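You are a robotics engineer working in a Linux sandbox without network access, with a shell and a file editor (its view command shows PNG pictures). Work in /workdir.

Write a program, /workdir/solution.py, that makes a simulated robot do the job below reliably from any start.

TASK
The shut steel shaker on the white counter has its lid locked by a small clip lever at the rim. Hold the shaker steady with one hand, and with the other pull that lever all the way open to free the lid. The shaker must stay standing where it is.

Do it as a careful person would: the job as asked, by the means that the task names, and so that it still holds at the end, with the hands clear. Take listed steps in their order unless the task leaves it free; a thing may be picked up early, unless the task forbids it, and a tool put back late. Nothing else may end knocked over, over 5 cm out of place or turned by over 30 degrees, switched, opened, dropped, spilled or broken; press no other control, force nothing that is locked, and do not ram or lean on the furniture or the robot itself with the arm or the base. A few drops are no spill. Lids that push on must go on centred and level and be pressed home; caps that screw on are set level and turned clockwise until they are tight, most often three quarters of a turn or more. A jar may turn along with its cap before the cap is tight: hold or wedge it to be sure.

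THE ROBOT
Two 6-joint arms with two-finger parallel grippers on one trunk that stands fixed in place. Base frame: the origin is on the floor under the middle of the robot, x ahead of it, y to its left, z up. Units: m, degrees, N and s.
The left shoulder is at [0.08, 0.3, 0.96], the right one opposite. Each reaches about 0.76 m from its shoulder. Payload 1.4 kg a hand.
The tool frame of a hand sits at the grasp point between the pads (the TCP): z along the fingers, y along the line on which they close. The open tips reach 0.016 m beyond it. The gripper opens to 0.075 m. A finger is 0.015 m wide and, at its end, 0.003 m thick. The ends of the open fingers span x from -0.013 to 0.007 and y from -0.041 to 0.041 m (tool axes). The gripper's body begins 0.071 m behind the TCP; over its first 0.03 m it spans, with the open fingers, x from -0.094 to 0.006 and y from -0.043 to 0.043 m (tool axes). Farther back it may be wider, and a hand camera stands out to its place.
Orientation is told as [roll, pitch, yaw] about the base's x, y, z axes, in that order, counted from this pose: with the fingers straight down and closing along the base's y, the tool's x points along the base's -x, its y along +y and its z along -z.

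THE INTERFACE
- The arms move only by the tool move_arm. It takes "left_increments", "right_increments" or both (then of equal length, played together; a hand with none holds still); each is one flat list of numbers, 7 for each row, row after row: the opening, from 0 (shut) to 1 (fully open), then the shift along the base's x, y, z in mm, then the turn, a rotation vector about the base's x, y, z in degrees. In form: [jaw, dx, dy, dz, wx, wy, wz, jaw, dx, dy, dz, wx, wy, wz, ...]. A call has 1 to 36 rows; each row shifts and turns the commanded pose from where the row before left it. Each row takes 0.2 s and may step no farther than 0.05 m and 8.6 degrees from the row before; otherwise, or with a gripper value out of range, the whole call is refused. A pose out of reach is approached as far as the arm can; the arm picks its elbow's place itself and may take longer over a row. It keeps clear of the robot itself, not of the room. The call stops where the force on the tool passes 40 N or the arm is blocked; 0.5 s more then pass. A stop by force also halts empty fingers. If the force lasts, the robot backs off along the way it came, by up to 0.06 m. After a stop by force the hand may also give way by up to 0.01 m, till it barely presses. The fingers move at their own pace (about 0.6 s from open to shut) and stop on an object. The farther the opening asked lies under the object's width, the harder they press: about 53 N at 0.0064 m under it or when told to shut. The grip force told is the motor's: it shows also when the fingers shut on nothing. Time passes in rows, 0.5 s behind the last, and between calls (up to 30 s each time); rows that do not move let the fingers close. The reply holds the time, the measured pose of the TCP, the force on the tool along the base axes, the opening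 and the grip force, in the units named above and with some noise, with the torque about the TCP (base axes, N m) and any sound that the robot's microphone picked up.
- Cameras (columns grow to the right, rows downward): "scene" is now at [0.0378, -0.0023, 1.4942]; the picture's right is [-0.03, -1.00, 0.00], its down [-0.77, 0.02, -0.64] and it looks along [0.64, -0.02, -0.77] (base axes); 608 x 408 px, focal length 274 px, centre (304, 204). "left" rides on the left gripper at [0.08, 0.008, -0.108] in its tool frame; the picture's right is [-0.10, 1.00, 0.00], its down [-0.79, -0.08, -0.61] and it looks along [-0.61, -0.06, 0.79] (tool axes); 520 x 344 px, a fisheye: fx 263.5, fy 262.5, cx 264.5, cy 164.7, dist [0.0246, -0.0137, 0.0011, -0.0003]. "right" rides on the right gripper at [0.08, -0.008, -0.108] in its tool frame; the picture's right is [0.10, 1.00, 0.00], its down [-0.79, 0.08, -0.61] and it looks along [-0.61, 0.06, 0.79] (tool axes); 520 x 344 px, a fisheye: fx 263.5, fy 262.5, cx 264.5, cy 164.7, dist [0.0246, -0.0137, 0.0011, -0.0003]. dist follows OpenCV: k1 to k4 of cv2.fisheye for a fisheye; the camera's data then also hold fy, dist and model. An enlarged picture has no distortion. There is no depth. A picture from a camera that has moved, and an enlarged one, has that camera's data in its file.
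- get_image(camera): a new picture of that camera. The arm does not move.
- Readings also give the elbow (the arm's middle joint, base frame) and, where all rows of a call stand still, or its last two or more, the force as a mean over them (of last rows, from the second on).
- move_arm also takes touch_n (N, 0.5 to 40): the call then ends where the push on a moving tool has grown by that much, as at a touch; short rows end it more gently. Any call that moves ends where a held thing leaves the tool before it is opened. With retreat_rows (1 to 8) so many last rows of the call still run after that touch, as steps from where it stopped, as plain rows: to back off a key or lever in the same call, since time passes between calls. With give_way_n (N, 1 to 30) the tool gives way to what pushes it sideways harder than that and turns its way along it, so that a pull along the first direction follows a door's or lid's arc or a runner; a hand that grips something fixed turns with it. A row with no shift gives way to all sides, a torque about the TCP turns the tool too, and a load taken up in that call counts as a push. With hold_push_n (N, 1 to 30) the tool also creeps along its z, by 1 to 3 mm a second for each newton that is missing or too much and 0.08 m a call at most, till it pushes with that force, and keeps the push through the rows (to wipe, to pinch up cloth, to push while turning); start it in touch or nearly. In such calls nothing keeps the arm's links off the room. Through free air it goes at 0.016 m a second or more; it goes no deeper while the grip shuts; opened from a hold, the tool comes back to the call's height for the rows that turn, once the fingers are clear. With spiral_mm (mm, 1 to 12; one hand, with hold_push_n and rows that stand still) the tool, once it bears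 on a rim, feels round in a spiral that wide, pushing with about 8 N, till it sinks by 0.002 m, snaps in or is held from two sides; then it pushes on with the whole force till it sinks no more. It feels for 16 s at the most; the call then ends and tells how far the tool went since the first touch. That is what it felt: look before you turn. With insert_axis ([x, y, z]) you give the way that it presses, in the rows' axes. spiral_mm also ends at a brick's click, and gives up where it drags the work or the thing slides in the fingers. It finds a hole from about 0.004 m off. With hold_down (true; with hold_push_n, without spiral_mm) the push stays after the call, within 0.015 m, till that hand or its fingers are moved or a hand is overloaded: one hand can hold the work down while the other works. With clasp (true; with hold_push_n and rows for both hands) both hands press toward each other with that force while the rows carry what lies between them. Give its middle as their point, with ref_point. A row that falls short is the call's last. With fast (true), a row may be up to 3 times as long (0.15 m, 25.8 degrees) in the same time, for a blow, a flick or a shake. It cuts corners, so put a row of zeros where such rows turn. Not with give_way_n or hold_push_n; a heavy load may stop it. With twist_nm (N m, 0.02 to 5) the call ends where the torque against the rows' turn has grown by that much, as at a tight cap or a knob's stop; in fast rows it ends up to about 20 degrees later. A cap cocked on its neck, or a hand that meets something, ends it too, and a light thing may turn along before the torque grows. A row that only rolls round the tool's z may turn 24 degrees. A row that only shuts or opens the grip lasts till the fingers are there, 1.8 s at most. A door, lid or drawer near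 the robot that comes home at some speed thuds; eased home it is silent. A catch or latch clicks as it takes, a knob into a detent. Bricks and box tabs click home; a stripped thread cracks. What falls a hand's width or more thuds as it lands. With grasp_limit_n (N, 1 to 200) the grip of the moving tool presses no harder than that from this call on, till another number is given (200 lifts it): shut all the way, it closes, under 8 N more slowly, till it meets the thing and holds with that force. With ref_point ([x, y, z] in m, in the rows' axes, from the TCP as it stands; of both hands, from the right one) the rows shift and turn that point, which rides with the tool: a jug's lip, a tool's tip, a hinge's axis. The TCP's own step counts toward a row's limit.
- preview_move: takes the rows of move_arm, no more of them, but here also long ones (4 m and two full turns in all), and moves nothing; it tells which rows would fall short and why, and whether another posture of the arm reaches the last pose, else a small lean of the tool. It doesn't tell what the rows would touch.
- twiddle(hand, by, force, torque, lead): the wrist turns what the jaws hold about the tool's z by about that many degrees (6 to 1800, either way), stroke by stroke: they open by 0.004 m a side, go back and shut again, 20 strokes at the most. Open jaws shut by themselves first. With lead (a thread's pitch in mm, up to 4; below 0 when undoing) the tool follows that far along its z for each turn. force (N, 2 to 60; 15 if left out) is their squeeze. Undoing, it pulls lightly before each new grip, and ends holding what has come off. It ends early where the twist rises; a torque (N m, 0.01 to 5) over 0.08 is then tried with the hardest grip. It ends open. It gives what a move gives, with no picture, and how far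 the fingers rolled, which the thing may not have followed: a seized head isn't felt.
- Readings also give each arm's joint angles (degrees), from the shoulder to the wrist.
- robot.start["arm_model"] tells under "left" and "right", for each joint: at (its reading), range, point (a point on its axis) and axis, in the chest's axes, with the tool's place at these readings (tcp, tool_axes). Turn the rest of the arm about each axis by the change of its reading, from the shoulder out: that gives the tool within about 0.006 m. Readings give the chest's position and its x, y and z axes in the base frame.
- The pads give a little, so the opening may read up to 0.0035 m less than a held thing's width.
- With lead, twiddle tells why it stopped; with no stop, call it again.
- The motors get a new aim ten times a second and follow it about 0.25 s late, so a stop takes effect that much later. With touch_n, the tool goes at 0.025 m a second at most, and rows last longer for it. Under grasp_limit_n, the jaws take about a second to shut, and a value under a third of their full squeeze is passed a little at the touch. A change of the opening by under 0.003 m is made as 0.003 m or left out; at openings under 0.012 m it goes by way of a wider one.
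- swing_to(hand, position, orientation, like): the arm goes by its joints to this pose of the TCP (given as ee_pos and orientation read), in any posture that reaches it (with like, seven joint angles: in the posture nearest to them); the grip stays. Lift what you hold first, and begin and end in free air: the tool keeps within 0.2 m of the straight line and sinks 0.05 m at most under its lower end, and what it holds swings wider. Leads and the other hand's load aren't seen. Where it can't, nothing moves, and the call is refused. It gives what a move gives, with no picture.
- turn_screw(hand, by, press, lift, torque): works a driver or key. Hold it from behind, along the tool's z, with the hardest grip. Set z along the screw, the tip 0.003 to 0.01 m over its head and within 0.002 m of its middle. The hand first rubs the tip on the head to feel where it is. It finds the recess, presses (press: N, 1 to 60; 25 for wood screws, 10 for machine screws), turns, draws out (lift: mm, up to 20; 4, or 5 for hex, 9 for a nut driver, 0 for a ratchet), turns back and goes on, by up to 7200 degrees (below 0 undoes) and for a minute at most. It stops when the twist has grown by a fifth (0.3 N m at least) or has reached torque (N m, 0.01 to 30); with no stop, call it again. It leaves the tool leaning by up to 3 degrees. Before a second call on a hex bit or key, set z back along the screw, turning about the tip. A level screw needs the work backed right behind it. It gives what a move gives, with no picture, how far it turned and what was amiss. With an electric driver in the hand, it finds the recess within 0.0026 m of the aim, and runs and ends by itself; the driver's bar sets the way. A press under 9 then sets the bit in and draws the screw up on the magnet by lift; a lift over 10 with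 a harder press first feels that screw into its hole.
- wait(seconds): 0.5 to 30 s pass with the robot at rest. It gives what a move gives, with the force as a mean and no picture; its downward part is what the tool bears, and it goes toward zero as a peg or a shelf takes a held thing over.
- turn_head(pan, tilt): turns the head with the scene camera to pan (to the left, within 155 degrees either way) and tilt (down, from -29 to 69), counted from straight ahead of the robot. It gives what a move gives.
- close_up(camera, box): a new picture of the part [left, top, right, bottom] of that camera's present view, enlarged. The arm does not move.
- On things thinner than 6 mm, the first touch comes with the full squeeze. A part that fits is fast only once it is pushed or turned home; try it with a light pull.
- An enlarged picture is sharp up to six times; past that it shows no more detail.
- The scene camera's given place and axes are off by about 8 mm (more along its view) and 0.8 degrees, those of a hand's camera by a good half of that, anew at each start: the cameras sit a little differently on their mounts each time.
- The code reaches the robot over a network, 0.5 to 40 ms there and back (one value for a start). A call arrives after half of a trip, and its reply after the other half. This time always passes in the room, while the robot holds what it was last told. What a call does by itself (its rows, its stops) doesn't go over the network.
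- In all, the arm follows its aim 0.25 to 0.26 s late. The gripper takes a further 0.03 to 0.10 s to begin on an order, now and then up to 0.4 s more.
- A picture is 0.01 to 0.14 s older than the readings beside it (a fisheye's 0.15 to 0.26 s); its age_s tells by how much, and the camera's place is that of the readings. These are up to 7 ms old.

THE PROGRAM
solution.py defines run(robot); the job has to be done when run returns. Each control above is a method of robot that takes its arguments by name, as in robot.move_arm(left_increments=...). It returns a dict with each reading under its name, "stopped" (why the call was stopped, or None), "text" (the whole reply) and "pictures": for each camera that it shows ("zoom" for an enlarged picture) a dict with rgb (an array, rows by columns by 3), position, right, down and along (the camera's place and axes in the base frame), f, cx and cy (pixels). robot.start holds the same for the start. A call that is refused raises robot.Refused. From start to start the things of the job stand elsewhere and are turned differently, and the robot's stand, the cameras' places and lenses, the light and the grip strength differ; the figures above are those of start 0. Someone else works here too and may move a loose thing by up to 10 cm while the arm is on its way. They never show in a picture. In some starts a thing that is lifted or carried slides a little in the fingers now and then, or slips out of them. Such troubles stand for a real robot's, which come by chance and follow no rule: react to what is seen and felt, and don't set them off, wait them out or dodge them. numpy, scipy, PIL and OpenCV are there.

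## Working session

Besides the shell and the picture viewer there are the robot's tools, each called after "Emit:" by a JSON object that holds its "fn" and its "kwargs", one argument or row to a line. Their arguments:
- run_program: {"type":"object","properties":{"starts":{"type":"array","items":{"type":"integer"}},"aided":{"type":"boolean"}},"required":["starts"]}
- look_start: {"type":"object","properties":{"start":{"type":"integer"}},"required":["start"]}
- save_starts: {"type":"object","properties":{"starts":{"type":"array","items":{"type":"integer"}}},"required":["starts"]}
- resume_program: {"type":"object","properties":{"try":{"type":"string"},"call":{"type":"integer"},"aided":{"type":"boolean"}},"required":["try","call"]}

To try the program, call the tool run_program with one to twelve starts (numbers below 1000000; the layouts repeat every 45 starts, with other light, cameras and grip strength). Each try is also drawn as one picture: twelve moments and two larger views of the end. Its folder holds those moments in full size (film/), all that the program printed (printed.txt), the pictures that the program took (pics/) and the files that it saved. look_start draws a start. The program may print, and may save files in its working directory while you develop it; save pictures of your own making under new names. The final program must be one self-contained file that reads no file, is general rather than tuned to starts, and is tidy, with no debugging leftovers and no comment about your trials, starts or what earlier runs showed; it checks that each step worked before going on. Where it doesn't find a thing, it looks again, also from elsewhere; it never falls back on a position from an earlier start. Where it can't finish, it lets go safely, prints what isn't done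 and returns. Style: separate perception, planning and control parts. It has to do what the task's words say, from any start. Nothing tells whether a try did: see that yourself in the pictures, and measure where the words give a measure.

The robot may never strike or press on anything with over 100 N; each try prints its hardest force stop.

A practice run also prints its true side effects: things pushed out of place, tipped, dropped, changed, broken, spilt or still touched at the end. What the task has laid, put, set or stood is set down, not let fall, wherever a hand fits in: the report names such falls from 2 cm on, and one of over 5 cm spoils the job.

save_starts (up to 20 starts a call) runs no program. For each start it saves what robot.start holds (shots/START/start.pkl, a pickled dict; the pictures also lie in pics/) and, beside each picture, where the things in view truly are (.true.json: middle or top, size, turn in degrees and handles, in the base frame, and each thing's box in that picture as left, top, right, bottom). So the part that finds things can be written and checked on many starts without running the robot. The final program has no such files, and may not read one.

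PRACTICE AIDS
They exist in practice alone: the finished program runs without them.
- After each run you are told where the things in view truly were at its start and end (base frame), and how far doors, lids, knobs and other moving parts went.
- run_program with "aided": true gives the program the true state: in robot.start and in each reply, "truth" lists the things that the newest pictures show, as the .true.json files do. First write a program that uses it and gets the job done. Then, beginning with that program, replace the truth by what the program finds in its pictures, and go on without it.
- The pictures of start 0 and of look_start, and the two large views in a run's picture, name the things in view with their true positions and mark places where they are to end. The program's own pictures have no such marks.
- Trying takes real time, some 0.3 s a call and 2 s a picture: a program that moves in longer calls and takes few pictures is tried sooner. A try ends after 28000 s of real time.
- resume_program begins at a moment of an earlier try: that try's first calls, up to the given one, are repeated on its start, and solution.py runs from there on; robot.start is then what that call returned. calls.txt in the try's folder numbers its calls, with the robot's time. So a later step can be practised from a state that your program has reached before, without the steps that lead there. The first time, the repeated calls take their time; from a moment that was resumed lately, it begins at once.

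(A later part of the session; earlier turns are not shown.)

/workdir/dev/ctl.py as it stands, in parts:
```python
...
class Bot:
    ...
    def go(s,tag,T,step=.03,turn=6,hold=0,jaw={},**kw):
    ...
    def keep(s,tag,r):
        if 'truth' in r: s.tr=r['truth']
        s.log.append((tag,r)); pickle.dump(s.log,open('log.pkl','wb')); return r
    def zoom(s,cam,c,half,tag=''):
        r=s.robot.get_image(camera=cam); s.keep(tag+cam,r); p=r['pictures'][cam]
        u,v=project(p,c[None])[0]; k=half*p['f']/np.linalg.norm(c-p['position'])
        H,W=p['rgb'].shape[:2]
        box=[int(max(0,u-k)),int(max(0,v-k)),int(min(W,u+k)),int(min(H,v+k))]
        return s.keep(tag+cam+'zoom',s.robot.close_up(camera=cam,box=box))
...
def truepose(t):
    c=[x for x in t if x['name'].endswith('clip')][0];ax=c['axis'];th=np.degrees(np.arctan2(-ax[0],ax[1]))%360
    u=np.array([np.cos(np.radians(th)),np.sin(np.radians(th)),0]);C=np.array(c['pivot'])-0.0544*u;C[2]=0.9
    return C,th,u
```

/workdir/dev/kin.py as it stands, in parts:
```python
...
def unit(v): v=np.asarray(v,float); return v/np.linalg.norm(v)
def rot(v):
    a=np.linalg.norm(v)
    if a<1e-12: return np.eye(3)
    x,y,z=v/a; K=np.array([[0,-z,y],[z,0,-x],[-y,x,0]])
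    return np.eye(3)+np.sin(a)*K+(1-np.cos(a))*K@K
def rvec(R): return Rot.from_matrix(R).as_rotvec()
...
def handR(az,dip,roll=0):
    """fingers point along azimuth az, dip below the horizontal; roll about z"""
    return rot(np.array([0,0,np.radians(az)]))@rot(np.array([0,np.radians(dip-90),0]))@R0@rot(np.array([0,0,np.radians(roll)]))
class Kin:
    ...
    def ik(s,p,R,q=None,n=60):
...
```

Emit:
{"fn": "run_program", "kwargs": {
  "starts": [0],
  "aided": true
}}

```text
start 0: the program ran to its end; ended at 25 s after 31 calls; force stops 0; side effects: none; picture: runs/006_start0/film.png
truly, at the start (base frame, m): front steel shaker middle [0.564, -0.084, 0.982], turned -172.0 degrees; front steel shaker clip middle [0.522, -0.039, 1.05], turned to 0.0 degrees (shut 0.0, open 50.0); front steel shaker lid middle [0.563, -0.078, 1.058], turned to -0.0 degrees (shut 0.0, open 105.0)
truly, at the end (base frame, m): front steel shaker middle [0.564, -0.084, 0.982], turned -172.0 degrees; front steel shaker clip middle [0.522, -0.039, 1.05], turned to 0.0 degrees (shut 0.0, open 50.0); front steel shaker lid middle [0.563, -0.078, 1.058], turned to -0.0 degrees (shut 0.0, open 105.0)
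truly, parts that move: front steel shaker clip turns from 0 (shut) to 50 (open) degrees: 0 at the start, 0 to 0 on the way, 0 at the end; front steel shaker lid turns from 0 (shut) to 105 (open) degrees: -0 at the start, -0 to -0 on the way, -0 at the end
100.0, -140.0]", "right joints allow a turn about the tool's z of: [140.0, -100.0]"]
zero       t=6.2 l p=[0.36   0.3006 1.1599] err=[ 0.   0.6 -0.1] rerr=[0.1 0.4 0.2] F=[1.3, -0.3, 2.1] M=[0.03, 0.08, 0.0] o=0.0749 g=0.1 st=None
zero       t=6.2 r p=[ 0.3599 -0.2995  1.1603] err=[-0.1  0.5  0.3] rerr=[ 0.1  0.3 -0.4] F=[2.2, -0.2, 1.9] M=[-0.03, 0.08, 0.0] o=0.0749 g=0.1 st=None
     ["left joints allow a turn about the tool's z of: [100.0, -140.0]", "right joints allow a turn about the tool's z of: [140.0, -100.0]"]
view       t=9.2 l p=[0.4603 0.0206 1.1329] err=[-0.7  0.3  2.6] rerr=[-0.1 -0.5 -0.1] F=[-4.5, 2.9, -4.9] M=[-0.02, -0.08, 0.0] o=0.0749 g=0.1 st=None
     ["left joints allow a turn about the tool's z of: [110.0, -130.0]"]
view       t=10.9 l p=[0.4501 0.0306 1.0972] err=[ 1.6 -1.8 -3. ] rerr=[1.  0.4 0.1] F=[3.3, -2.4, 2.2] M=[0.04, 0.04, 0.0] o=0.0749 g=0.0 st=None
     ["left joints allow a turn about the tool's z of: [110.0, -120.0]"]
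view       t=12.5 l p=[ 0.4864 -0.0037  1.0767] err=[-2.8  3.  -3. ] rerr=[ 0.6  0.6 -0.2] F=[-2.3, 3.8, -1.1] M=[0.02, 0.05, -0.04] o=0.0749 g=0.0 st=None
     ["left joints allow a turn about the tool's z of: [110.0, -120.0]"]
view       t=15.1 l p=[0.5142 0.0329 1.0914] err=[-0.7 -0.2  1.5] rerr=[ 0.4 -0.3  0.2] F=[-5.6, -0.1, -3.1] M=[0.04, -0.03, 0.02] o=0.0749 g=0.0 st=None
     ["left joints allow a turn about the tool's z of: [70.0, -170.0]"]
view       t=18.9 l p=[ 0.451  -0.0208  1.091 ] err=[-0.3  1.8  1.1] rerr=[-0.2  0.1 -0.4] F=[-2.3, 4.6, -1.8] M=[0.01, -0.05, -0.04] o=0.0749 g=0.1 st=None
     ["left joints allow a turn about the tool's z of: [130.0, -100.0]"]
view       t=21.3 r p=[ 0.4418 -0.1345  1.1314] err=[-3.7 -2.  -3.6] rerr=[-0.5  0.5  0.3] F=[-2.7, -2.2, -3.5] M=[-0.04, 0.06, 0.03] o=0.0749 g=0.1 st=None
     ["right joints allow a turn about the tool's z of: [120.0, -120.0]"]
view       t=23.7 r p=[ 0.4913 -0.1998  1.1113] err=[-1.5 -0.1 -0. ] rerr=[-0.   0.1 -0.3] F=[-3.8, 0.9, -1.9] M=[-0.02, -0.04, -0.05] o=0.0749 g=0.1 st=None
     ["right joints allow a turn about the tool's z of: [160.0, -80.0]"]
view       t=25.3 r p=[ 0.5305 -0.2109  1.1127] err=[-20.5   7.2   1.4] rerr=[-0.5  0.  -8.5] F=[-8.5, 4.5, -4.4] M=[-0.02, -0.01, 0.0] o=0.0749 g=0.2 st=None
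     ['right hand out of reach, approached as far as the arm can: row 4 (row 4: joint 4 at its end (1 is at the shoulder); short by 0.008 m and 3.0 degrees)', "right joints allow a turn about the tool's z of: [0.0, -40.0]"]
```

```bash
cd /workdir; head -12 runs/006_start0/printed.txt; ls runs/006_start0 runs/006_start0/pics | tr '\n' ' '; cat > dev/mont.py <<'E'
import sys,cv2,numpy as np
out,cols,scale=sys.argv[1],int(sys.argv[2]),float(sys.argv[3])
ims=[cv2.imread(f) for f in sys.argv[4:]]
H=max(i.shape[0] for i in ims);W=max(i.shape[1] for i in ims)
def g(i,f):
    i=(255*(i/255.)**0.65).astype(np.uint8)
    i=cv2.copyMakeBorder(i,0,H-i.shape[0],0,W-i.shape[1],cv2.BORDER_CONSTANT)
    i=cv2.resize(i,None,fx=scale,fy=scale,interpolation=cv2.INTER_CUBIC if scale>1 else cv2.INTER_AREA)
    cv2.putText(i,f.replace('runs/','').replace('pics/','')[-34:],(4,14),0,.45,(0,255,255),1); return i
ims=[g(i,f) for i,f in zip(ims,sys.argv[4:])]
while len(ims)%cols: ims.append(ims[0]*0)
cv2.imwrite(out,np.vstack([np.hstack(ims[i:i+cols]) for i in range(0,len(ims),cols)]))
E
python3 dev/mont.py pics/m.png 3 1.0 runs/006_start0/pics/*zoom.png
```

```text
/workdir/runs/006_start0
up         t=1.5 l p=[0.2895 0.3188 1.0287] err=[-0.5 -1.2 -1.3] rerr=[0.  0.7 0. ] F=[-2.5, -1.3, -2.6] M=[0.04, -0.06, -0.01] o=0.0749 g=0.0 st=None
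up         t=1.5 r p=[ 0.2889 -0.3185  1.0275] err=[-1.1  1.5 -2.5] rerr=[ 0.1  0.7 -0.1] F=[-2.5, 0.9, -4.5] M=[-0.01, -0.1, -0.07] o=0.0749 g=0.0 st=None
     ["left joints allow a turn about the tool's z of: [100.0, -110.0]", "right joints allow a turn about the tool's z of: [120.0, -110.0]"]
dict_keys([])
ready      t=4.1 l p=[0.36   0.3006 1.16  ] err=[0.  0.6 0. ] rerr=[0.1 0.4 0.2] F=[1.9, -1.2, 0.6] M=[0.04, 0.0, 0.07] o=0.0749 g=0.1 st=None
ready      t=4.1 r p=[ 0.3599 -0.2991  1.1604] err=[-0.1  0.9  0.4] rerr=[ 0.1  0.3 -0.4] F=[2.2, -1.4, 1.4] M=[0.02, 0.04, 0.04] o=0.0749 g=0.1 st=None
     ["left joints allow a turn about the tool's z of: [100.0, -140.0]", "right joints allow a turn about the tool's z of: [140.0, -100.0]"]
zero       t=4.8 l p=[0.36   0.3006 1.1599] err=[ 0.   0.6 -0.1] rerr=[0.1 0.4 0.2] F=[1.6, -0.4, 2.2] M=[0.03, 0.06, 0.05] o=0.0749 g=0.0 st=None
zero       t=4.8 r p=[ 0.3599 -0.2995  1.1603] err=[-0.1  0.5  0.3] rerr=[ 0.1  0.3 -0.4] F=[2.3, -0.7, 1.9] M=[0.02, 0.05, -0.01] o=0.0749 g=0.1 st=None
     ["left joints allow a turn about the tool's z of: [100.0, -140.0]", "right joints allow a turn about the tool's z of: [140.0, -100.0]"]
zero       t=5.5 l p=[0.36   0.3006 1.1599] err=[ 0.   0.6 -0.1] rerr=[0.1 0.4 0.2] F=[1.7, -0.2, 2.8] M=[0.04, 0.06, 0.07] o=0.0749 g=0.1 st=None
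runs/006_start0: calls.txt film film.png log.pkl pics printed.txt solution.py  runs/006_start0/pics: 000_left.json 000_left.png 000_right.json 000_right.png 000_scene.json 000_scene.png 008_left.json 008_left.png 009_zoom.json 009_zoom.png 012_left.json 012_left.png 013_zoom.json 013_zoom.png 015_left.json 015_left.png 016_zoom.json 016_zoom.png 018_left.json 018_left.png 019_zoom.json 019_zoom.png 022_left.json 022_left.png 023_zoom.json 023_zoom.png 025_right.json 025_right.png 026_zoom.json 026_zoom.png 028_right.json 028_right.png 029_zoom.json 029_zoom.png 032_right.json 032_right.png 033_zoom.json 033_zoom.png 034_scene.json 034_scene.png 035_zoom.json 035_zoom.png 
```

View /workdir/pics/m.png

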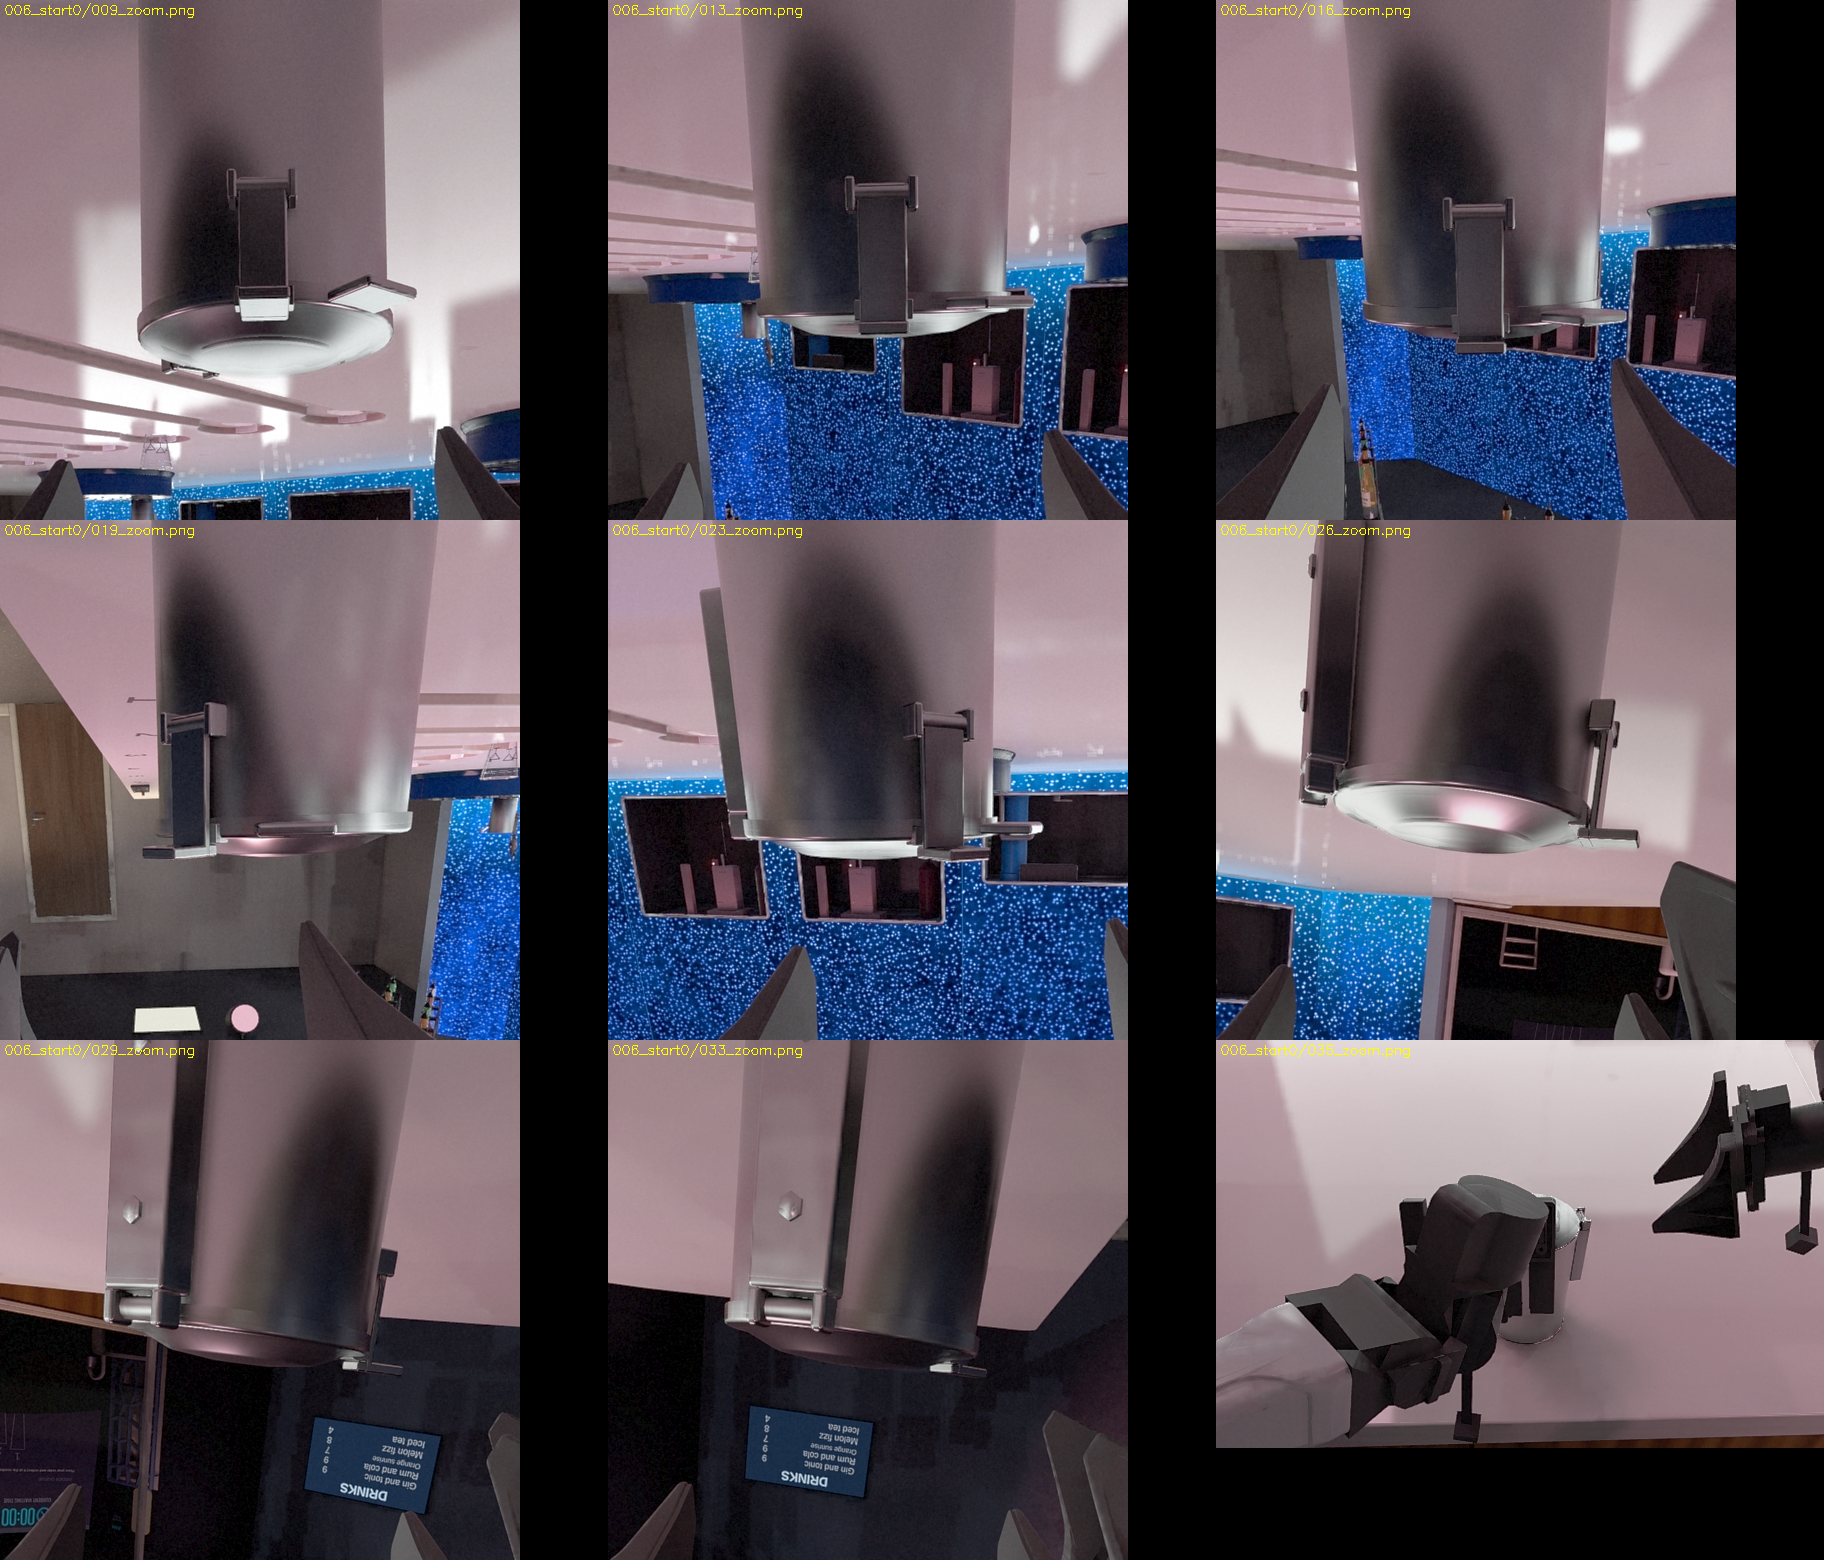

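```bash
cd /workdir; cat runs/006_start0/calls.txt | tr '\n' ';'; cat runs/006_start0/pics/009_zoom.json; echo; cat runs/006_start0/pics/008_left.json; python3 - <<'E'
import cv2,numpy as np
def L(f,box,k):
    i=cv2.imread('runs/006_start0/pics/'+f)[box[1]:box[3],box[0]:box[2]]
    i=(255*(i/255.)**0.6).astype(np.uint8)
    return cv2.resize(i,None,fx=k,fy=k,interpolation=cv2.INTER_CUBIC)[::-1,::-1]
a=[L('026_zoom.png',(70,150,430,350),2.5),L('009_zoom.png',(90,160,450,360+20),2.5)[:500],L('029_zoom.png',(80,170,440,370),2.5),L('023_zoom.png',(90,160,450,360),2.5)]
cv2.imwrite('pics/m.png',np.vstack([np.hstack(a[:2]),np.hstack(a[2:])]))
E
```

```text
1 1.5 s move_arm;2 4.1 s move_arm;3 4.8 s move_arm;4 5.5 s move_arm;5 6.2 s move_arm;6 9.2 s move_arm;7 9.2 s get_image;8 9.2 s close_up;9 10.9 s move_arm;10 11.0 s get_image;11 11.0 s close_up;12 12.5 s move_arm;13 12.6 s get_image;14 12.6 s close_up;15 15.1 s move_arm;16 15.1 s get_image;17 15.2 s close_up;18 18.9 s move_arm;19 18.9 s get_image;20 19.0 s close_up;21 21.3 s move_arm;22 21.3 s get_image;23 21.4 s close_up;24 23.7 s move_arm;25 23.7 s get_image;26 23.7 s close_up;27 25.3 s move_arm;28 25.3 s get_image;29 25.3 s close_up;30 25.4 s get_image;31 25.4 s close_up;{"position": [0.3694, 0.12, 1.1394], "right": [0.7357, 0.6728, 0.0784], "down": [-0.0348, -0.078, 0.9964], "along": [0.6764, -0.7358, -0.0339], "f": 663.5, "cx": 259.8, "cy": 511.7, "age_s": 0.195}
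{"position": [0.3694, 0.12, 1.1394], "right": [0.7358, 0.6727, 0.0784], "down": [-0.0348, -0.0779, 0.9964], "along": [0.6764, -0.7358, -0.0339], "f": 263.5, "cx": 264.5, "cy": 164.7, "fy": 262.5, "dist": [0.0246, -0.0137, 0.0011, -0.0003], "model": "fisheye", "age_s": 0.199}
```

View /workdir/pics/m.png

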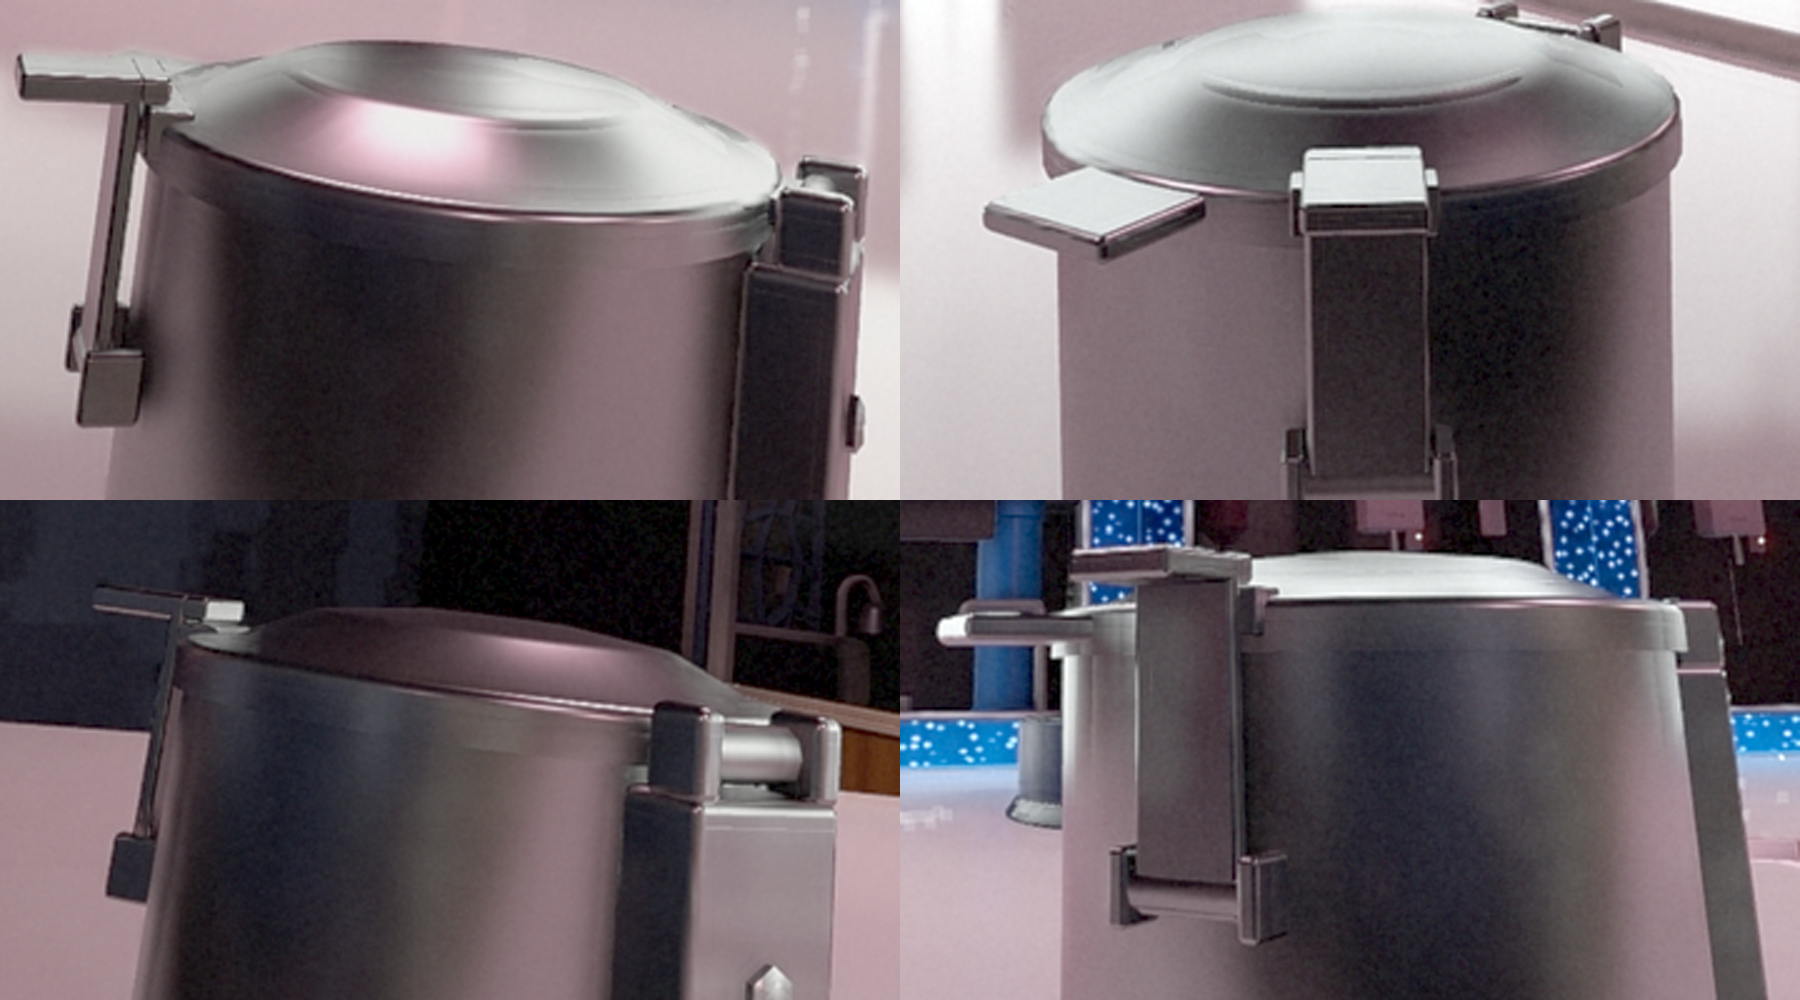

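```bash
cd /workdir/dev; cat > vis.py <<'E'
import cv2, numpy as np
from kin import *
UP=np.array([0,0,1.])
def rz(d): return rot(UP*np.radians(d))
M=dict(Rb=.0505,Rf=.0525,zf=.002,Rr=.0522,zr0=.152,zr1=.1585,Rd=.029,zd=.167,
  px0=.0532,px1=.0556,pw=.008,pz1=.1645,
  tx0=.049,tx1=.072,tz1=.168,
  bx1=.058,by0=.0088,by1=.0115,bz0=.120,bz1=.130,
  laz=-38.,lx1=.072,lw=.011,lz0=.1572,lz1=.1605,
  hx0=.052,hx1=.0635,hw=.015,hz0=.085,hz1=.152,kx0=.053,kx1=.063,ky0=.009,kz1=.163)
PIVOT=np.array([.0544,0,.125])
def boxes(m,ang):
    I=np.eye(3);O=np.zeros(3);Rc=rot(np.array([0,np.radians(ang),0]));tc=PIVOT-Rc@PIVOT;Rl=rz(m['laz']);Rh=rz(m['laz']+180)
    return [(1,Rc,tc,(m['px0'],-m['pw'],.128),(m['px1'],m['pw'],m['pz1'])),
      (1,Rc,tc,(m['tx0'],-m['pw'],m['pz1']),(m['tx1'],m['pw'],m['tz1'])),
      (2,I,O,(.049,m['by0'],m['bz0']),(m['bx1'],m['by1'],m['bz1'])),
      (2,I,O,(.049,-m['by1'],m['bz0']),(m['bx1'],-m['by0'],m['bz1'])),
      (3,Rl,O,(.049,-m['lw'],m['lz0']),(m['lx1'],m['lw'],m['lz1'])),
      (4,Rh,O,(m['hx0'],-m['hw'],m['hz0']),(m['hx1'],m['hw'],m['hz1'])),
      (4,Rh,O,(m['kx0'],m['ky0'],m['hz1']),(m['kx1'],m['hw'],m['kz1'])),
      (4,Rh,O,(m['kx0'],-m['hw'],m['hz1']),(m['kx1'],-m['ky0'],m['kz1']))]
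def line(a,b,step):
    a=np.array(a,float);b=np.array(b,float);L=np.linalg.norm(b-a);n=max(1,int(round(L/step)))
    return a+np.outer((np.arange(n)+.5)/n,b-a),np.tile((b-a)/L,(n,1))
def circle(r,z,step):
    n=int(2*np.pi*r/step);a=np.arange(n)*2*np.pi/n
    return np.c_[r*np.cos(a),r*np.sin(a),np.full(n,z)],np.c_[-np.sin(a),np.cos(a),np.zeros(n)]
def edges(eye,ang=0,m=M,fittings=True):
    E=[]
    def add(xt,w,g): E.append((xt[0],xt[1],np.full(len(xt[0]),float(w)),np.full(len(xt[0]),g)))
    add(circle(m['Rf'],m['zf'],.005),1,0);add(circle(m['Rr'],m['zr1'],.004),1,0);add(circle(m['Rr'],m['zr0'],.005),.5,0)
    az=np.arctan2(eye[1],eye[0]);h=np.arccos(m['Rb']/np.hypot(eye[0],eye[1]))
    for a in(az-h,az+h):
        x,y=m['Rb']*np.cos(a),m['Rb']*np.sin(a);add(line((x,y,.006),(x,y,m['zr0']),.005),1,0)
    B=boxes(m,ang) if fittings else []
    for g,R,t,lo,hi in B:
        e=R.T@(eye-t);c=np.array([lo,hi]);face=np.array([e<c[0],e>c[1]])
        for k in range(3):
            i,j=(k+1)%3,(k+2)%3
            for si in(0,1):
                for sj in(0,1):
                    n=int(face[si,i])+int(face[sj,j])
                    if n==0: continue
                    a=c[0].copy();a[i]=c[si,i];a[j]=c[sj,j];b=a.copy();b[k]=c[1,k]
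                    X,T=line(a,b,.003);add((X@R.T+t,T@R.T),1 if n==1 else .5,g)
    X,T,W,G=[np.concatenate(x) for x in zip(*E)]
    D=eye-X;D/=np.linalg.norm(D,axis=1)[:,None];S=X+D*.0004
    ok=np.ones(len(X),bool)
    for r,z0,z1 in((m['Rb']-.0004,0,m['zr0']),(m['Rr']-.0004,m['zr0']+.0002,m['zr1']-.0002),(.040,m['zr1']-.001,(m['zr1']+m['zd'])/2),(m['Rd'],m['zr1'],m['zd'])):
        a=(D[:,:2]**2).sum(1);b=(S[:,:2]*D[:,:2]).sum(1);q=b*b-a*((S[:,:2]**2).sum(1)-r*r);s=np.sqrt(np.maximum(q,0))
        u=(np.array([[z0],[z1]])-S[:,2])/(D[:,2]+1e-12)
        ok&=~((q>0)&(np.minimum((s-b)/a,u.max(0))>np.maximum(np.maximum((-s-b)/a,u.min(0)),0)))
    for g,R,t,lo,hi in B:
        u=(np.array([np.add(lo,1e-4),np.subtract(hi,1e-4)])[:,None]-(S-t)@R)/(D@R+1e-12)
        ok&=~(u.max(0).min(1)>np.maximum(u.min(0).max(1),0))
    W=W*np.linalg.norm(np.cross(T,D),axis=1)
    return X[ok],T[ok],W[ok],G[ok]
NB=12
class View:
    def __init__(s,p,blur=1.0):
        s.p=p;s.eye=np.array(p['position'],float);s.R=Rot.from_matrix(np.array([p['right'],p['down'],p['along']]).T).as_matrix()
        s.f=p['f'];s.H,s.W=p['rgb'].shape[:2];s._m=None;s.blur=blur
    def project(s,X):
        p=s.p;d=(X-s.eye)@s.R
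        if p.get('model')=='fisheye':
            r=np.hypot(d[...,0],d[...,1])+1e-12;t=np.arctan2(r,d[...,2]);k=p['dist']
            t=t*(1+k[0]*t**2+k[1]*t**4+k[2]*t**6+k[3]*t**8)/r
        else: t=1/np.maximum(d[...,2],1e-3)
        return np.stack([p['cx']+p['f']*d[...,0]*t,p['cy']+p.get('fy',p['f'])*d[...,1]*t],-1)-.5
    @property
    def maps(s):
        if s._m is None:
            im=np.log(s.p['rgb'].astype(np.float32)+25);im=cv2.GaussianBlur(im,(0,0),.8*s.blur)
            y,x=np.mgrid[-6:7,-6:7].astype(np.float32);out=[]
            for k in range(NB):
                a=np.pi*k/NB;n=x*np.cos(a)+y*np.sin(a);t=-x*np.sin(a)+y*np.cos(a)
                K=n*np.exp(-n*n/(2*.8**2)-t*t/(2*2.2**2));K=(K/(K*n).sum()).astype(np.float32)
                g=cv2.filter2D(im,-1,K);out.append(np.sqrt((g*g).mean(2)))
            g=np.array(out);g0=max(.008,3*float(np.median(g[:,::4,::4])))
            out=[]
            for k in range(NB):
                e=np.maximum(g[k]-g[(k+NB//2)%NB],0);e=e/(e+g0+cv2.GaussianBlur(g[k],(0,0),4))
                out.append(e)
            s._m=np.array(out)
        return s._m
    def trace(s,X,T):
        u=s.project(X);t=s.project(X+T*1e-4)-u;t/=np.linalg.norm(t,axis=-1,keepdims=True)+1e-12
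        n=np.stack([-t[...,1],t[...,0]],-1);b=np.round(np.arctan2(n[...,1],n[...,0])/np.pi*NB).astype(int)%NB
        return u,n,b
    def inside(s,u): return (u[...,0]>=1)&(u[...,0]<s.W-2)&(u[...,1]>=1)&(u[...,1]<s.H-2)
    def sample(s,u,b,maps=None):
        m=s.maps if maps is None else maps;ok=s.inside(u);x=np.where(ok,u[...,0],0);y=np.where(ok,u[...,1],0);i=x.astype(int);j=y.astype(int);x=x-i;y=y-j
        return ok*((m[b,j,i]*(1-x)+m[b,j,i+1]*x)*(1-y)+(m[b,j+1,i]*(1-x)+m[b,j+1,i+1]*x)*y)
def world(v,R,t,ang=0,m=M,**k):
    X,T,W,G=edges(R.T@(v.eye-t),ang,m,**k);return X@R.T+t,T@R.T,W,G
def score(v,R,t,ang=0,m=M):
    X,T,W,G=world(v,R,t,ang,m);u,n,b=v.trace(X,T);W=W*v.inside(u);return float((v.sample(u,b)*W).sum()/(W.sum()+1e-9))
def refine(v,R,t,ang=0,m=M,sig=(5,4,3,3,2,2,1.5,1.5,1,1,1),damp=(.01,.1)):
    for sg in sig:
        X,T,W,G=world(v,R,t,ang,m);u,n,b=v.trace(X,T);c=t+R@[0,0,.14]
        d=np.linspace(-2.5*sg,2.5*sg,21);P=v.sample(u[:,None]+n[:,None]*d[:,None],b[:,None])**2*np.exp(-d*d/(2*sg*sg))
        s=P.sum(1)+1e-9;off=P@d/s;w=W*s/(s+.3)
        g=np.stack([((v.project(X+1e-4*e)-u)*n).sum(1)/1e-4 for e in np.eye(3)],1);J=np.c_[g,np.cross(X-c,g)]
        A=J.T@(J*w[:,None])/sg**2+np.diag([damp[0]**-2]*3+[damp[1]**-2]*3);x=np.linalg.solve(A,J.T@(w*off)/sg**2)*1.3
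        Q=rot(x[3:]);R=Q@R;t=c+Q@(t-c)+x[:3]
    return R,t
def shifts(v,X,T,W,reach,k=2,blur=2):
    if not hasattr(v,'co'):
        v.co=np.array([cv2.resize(cv2.GaussianBlur(m,(0,0),blur)-cv2.GaussianBlur(m,(0,0),4*blur),None,fx=1/k,fy=1/k,interpolation=cv2.INTER_AREA) for m in v.maps])
    r=reach//k;pad=np.pad(v.co,((0,0),(2*r,2*r),(2*r,2*r)));u,n,b=v.trace(X,T);q=np.round((u+.5)/k-.5).astype(int)+r;S=np.zeros((2*r+1,2*r+1),np.float32)
    for (x,y),bb,w in zip(q,b,W):
        if 0<=x<pad.shape[2]-2*r and 0<=y<pad.shape[1]-2*r: S+=w*pad[bb,y:y+2*r+1,x:x+2*r+1]
    j,i=np.unravel_index(S.argmax(),S.shape);return S[j,i]/W.sum(),np.array([i-r,j-r])*k
def search(v,R,t,ang=0,m=M,rolls=(-6,-3,0,3,6),scales=(.95,1,1.05),yaws=(-6,0,6),reach=100,top=5):
    c=t+R@[0,0,.14];ray=unit(c-v.eye);H=[]
    for yw in yaws:
        for ro in rolls:
            for sc in scales:
                R1=rot(ray*np.radians(ro))@R@rz(yw);c1=v.eye+(c-v.eye)*sc;t1=c1-R1@[0,0,.14]
                s,d=shifts(v,*world(v,R1,t1,ang,m)[:3],reach);H.append((s,R1,t1,c1,d))
    H.sort(key=lambda h:-h[0]);out=[]
    for s,R1,t1,c1,d in H[:top]:
        u=v.project(c1);A=np.stack([(v.project(v.eye+rot(v.R[:,k]*1e-3)@(c1-v.eye))-u)/1e-3 for k in(0,1)],1)
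        Q=rot(v.R[:,:2]@np.linalg.solve(A,d));R2,t2=refine(v,Q@R1,v.eye+Q@(t1-v.eye),ang,m);out.append((score(v,R2,t2,ang,m),R2,t2))
    return max(out,key=lambda o:o[0])
def draw(v,R,t,ang=0,m=M,k=2,extra=None):
    im=cv2.resize((255*(v.p['rgb'][...,::-1]/255.)**.65).astype(np.uint8),None,fx=k,fy=k,interpolation=cv2.INTER_CUBIC)
    X,T,W,G=world(v,R,t,ang,m)
    for x,y in (v.project(X)+.5)*k: cv2.circle(im,(int(x),int(y)),1,(0,255,0),-1)
    return im
E
cat > fit0.py <<'E'
import pickle,time
from vis import *
from ctl import truepose
import json
C,th,u=truepose(json.load(open('../shots/0/pics/000_scene.true.json'))['things'])
L=pickle.load(open('../runs/006_start0/log.pkl','rb'))
ims=[];F=[]
for tag,r in L:
    if 'zoom' not in tag or 'scene' in tag: continue
    v=View(r['pictures']['zoom']);t0=time.time()
    s,R,t=search(v,rz(th),C)
    Q=R@rz(th).T;c=C+[0,0,.16]
    print(tag,round(s,3),'rot',np.degrees(rvec(Q)).round(1),'top',((t+R@[0,0,.16]-c)*1e3).round(1),time.time()-t0)
    ims.append(draw(v,R,t,k=1));F.append((v.p,R,t))
pickle.dump(F,open('F0.pkl','wb'))
cv2.imwrite('../pics/m.png',np.vstack([np.hstack(ims[:4]),np.hstack(ims[4:8])]))
E
python3 fit0.py
```

```text
v0leftzoom 0.415 rot [ 2.5 -3.  -2.7] top [-2.8  0.8 -0.6] 1.5466639995574951
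v1leftzoom 0.363 rot [ 1.6 -3.9 -0.8] top [ 0.3  3.9 -0.3] 1.218101978302002
v2leftzoom 0.388 rot [-0.2 -5.3 -0.9] top [-3.7  3.8  2.9] 1.2525522708892822
v3leftzoom 0.424 rot [-2.1 -5.3 -1.8] top [2.3 3.6 3.9] 1.2017080783843994
v4leftzoom 0.339 rot [3.7 0.4 0.7] top [14.8 -0.9 -2.4] 1.2796673774719238
w0rightzoom 0.376 rot [-0.1  3.4 -3.2] top [ 1.9 -3.5 -6.1] 1.3156063556671143
w1rightzoom 0.38 rot [-2.1  3.1  1.3] top [ 3.2  0.4 -4.5] 1.2885148525238037
w2rightzoom 0.371 rot [-1.3  2.3  5.6] top [ 5.2  4.1 -1.7] 1.3200891017913818
```

View /workdir/pics/m.png

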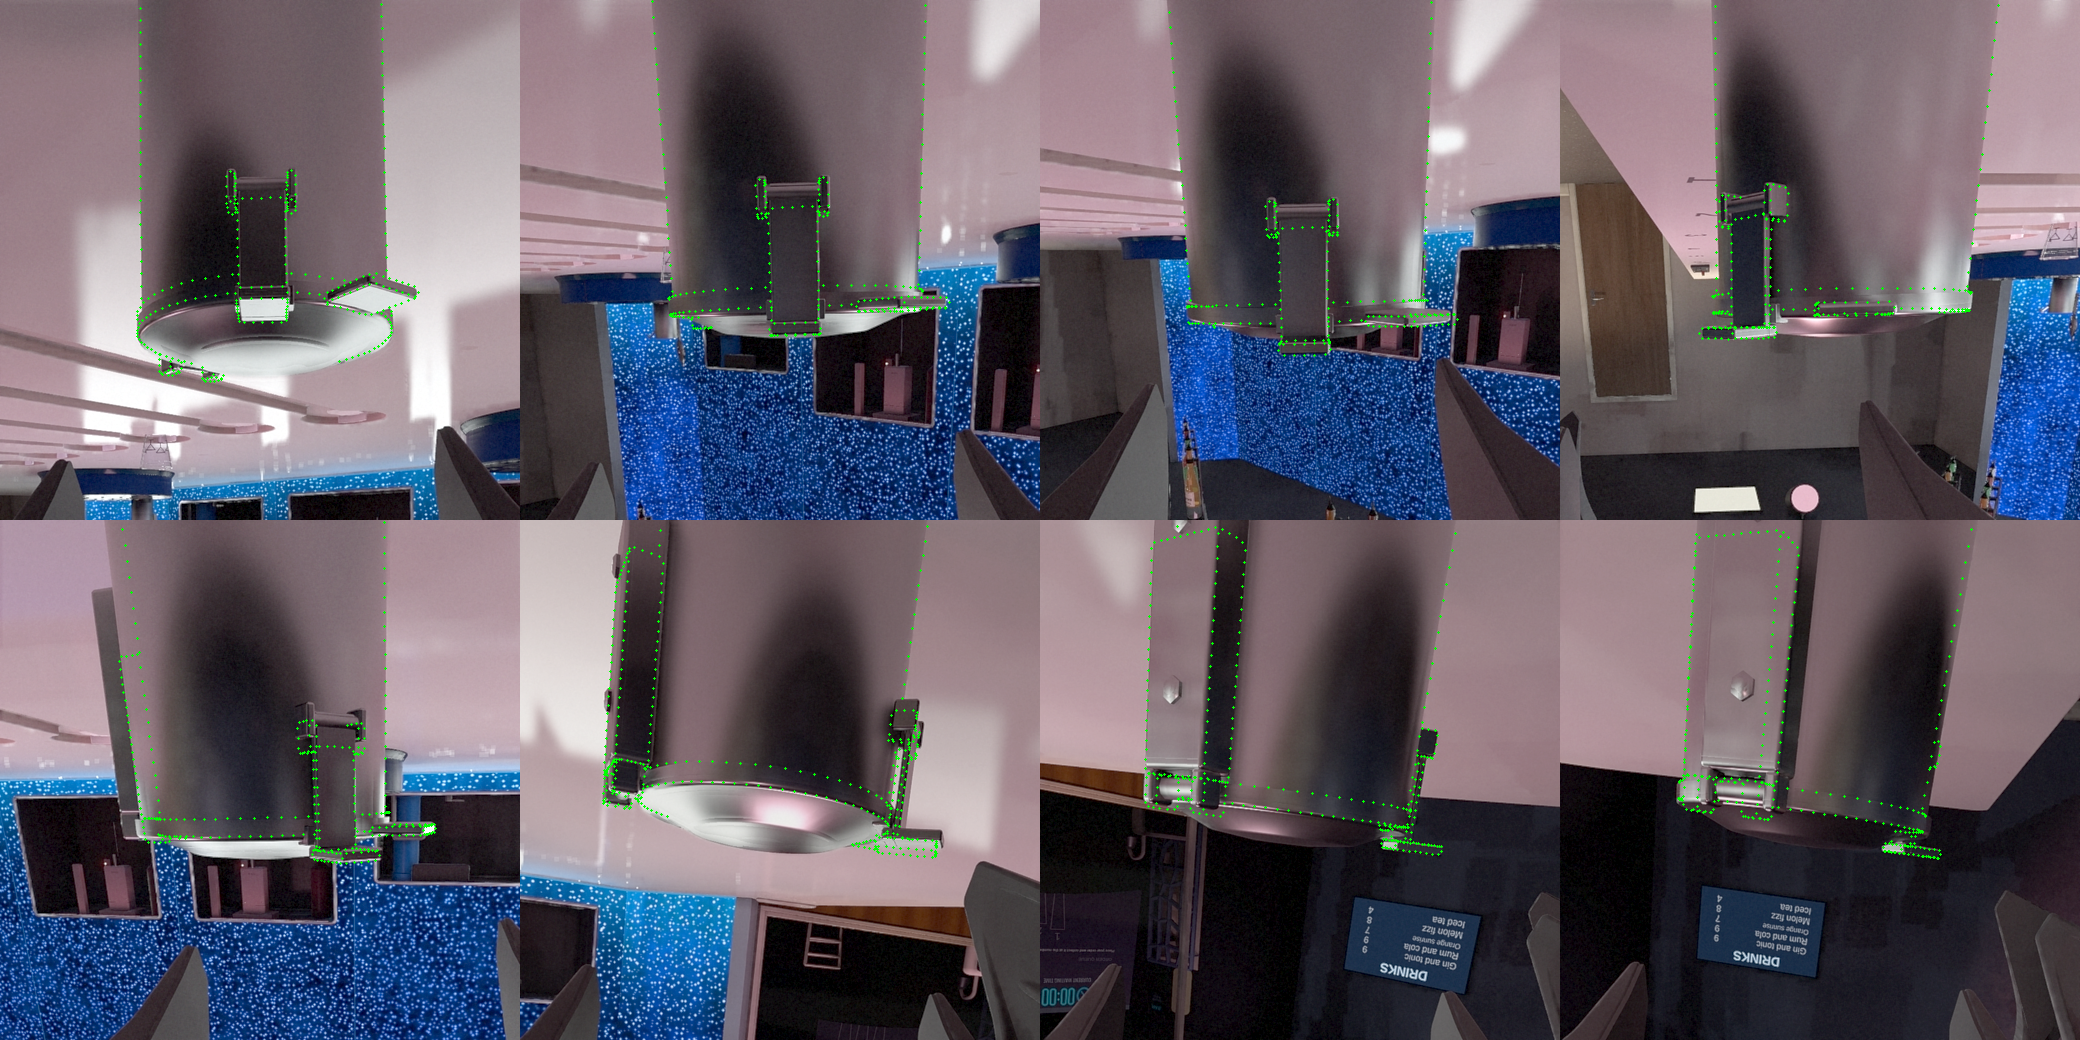

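```bash
cd /workdir; cat > solution.py <<'E'
import sys,os; sys.path.insert(0,'/workdir/dev')
from ctl import *
def run(robot):
    b=Bot(robot); b.show=lambda *a:None
    C,th,u=truepose(b.truth); Z=np.array([0,0,1.])
    d=C+.09*Z-robot.start['pictures']['scene']['position']
    robot.turn_head(pan=float(np.degrees(np.arctan2(C[1],C[0]))),tilt=float(np.degrees(np.arctan2(-d[2],np.hypot(d[0],d[1])))))
    b.zoom('scene',C+.09*Z,.13,'s')
    S={'left':1,'right':-1}
    b.go('up',{h:(np.array([.28,s*.34,1.04]),b.cmd[h][1]) for h,s in S.items()})
    b.go('ready',{h:(np.array([.36,s*.34,1.14]),handR(0,60)) for h,s in S.items()},hold=1)
    for h in S:
        b.keep('f'+h,robot.close_up(camera=h,box=[120,70,410,262]))
    b.go('ready',{h:(np.array([.36,s*.34,1.18]),handR(-s*20,35)) for h,s in S.items()})
    ch,hh=('left','right') if th<180 else ('right','left')
    K={h:Kin(robot.start,h) for h in S}
    tab=C+.065*u+.166*Z
    dip=max(d for d in range(0,45,5) if d==0 or K[ch].ik(tab,handR(th+180,d))[1]<1e-3)
    az=np.degrees(np.arctan2(C[1]-S[hh]*.3,C[0]-.08))-S[hh]*20
    R=handR(az,20);b.go('view',{hh:(C+.15*Z-.14*R[:,2],R)},hold=1)
    b.zoom(hh,C+.11*Z,.11,'h')
    R=handR(th+180,dip)
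    for back in(.10,.045):
        b.go('view',{ch:(tab-back*R[:,2],R)},hold=1)
        b.zoom(ch,C+.14*Z+.02*u,.09,f'c{back}')
E
```

```text
(no output)
```

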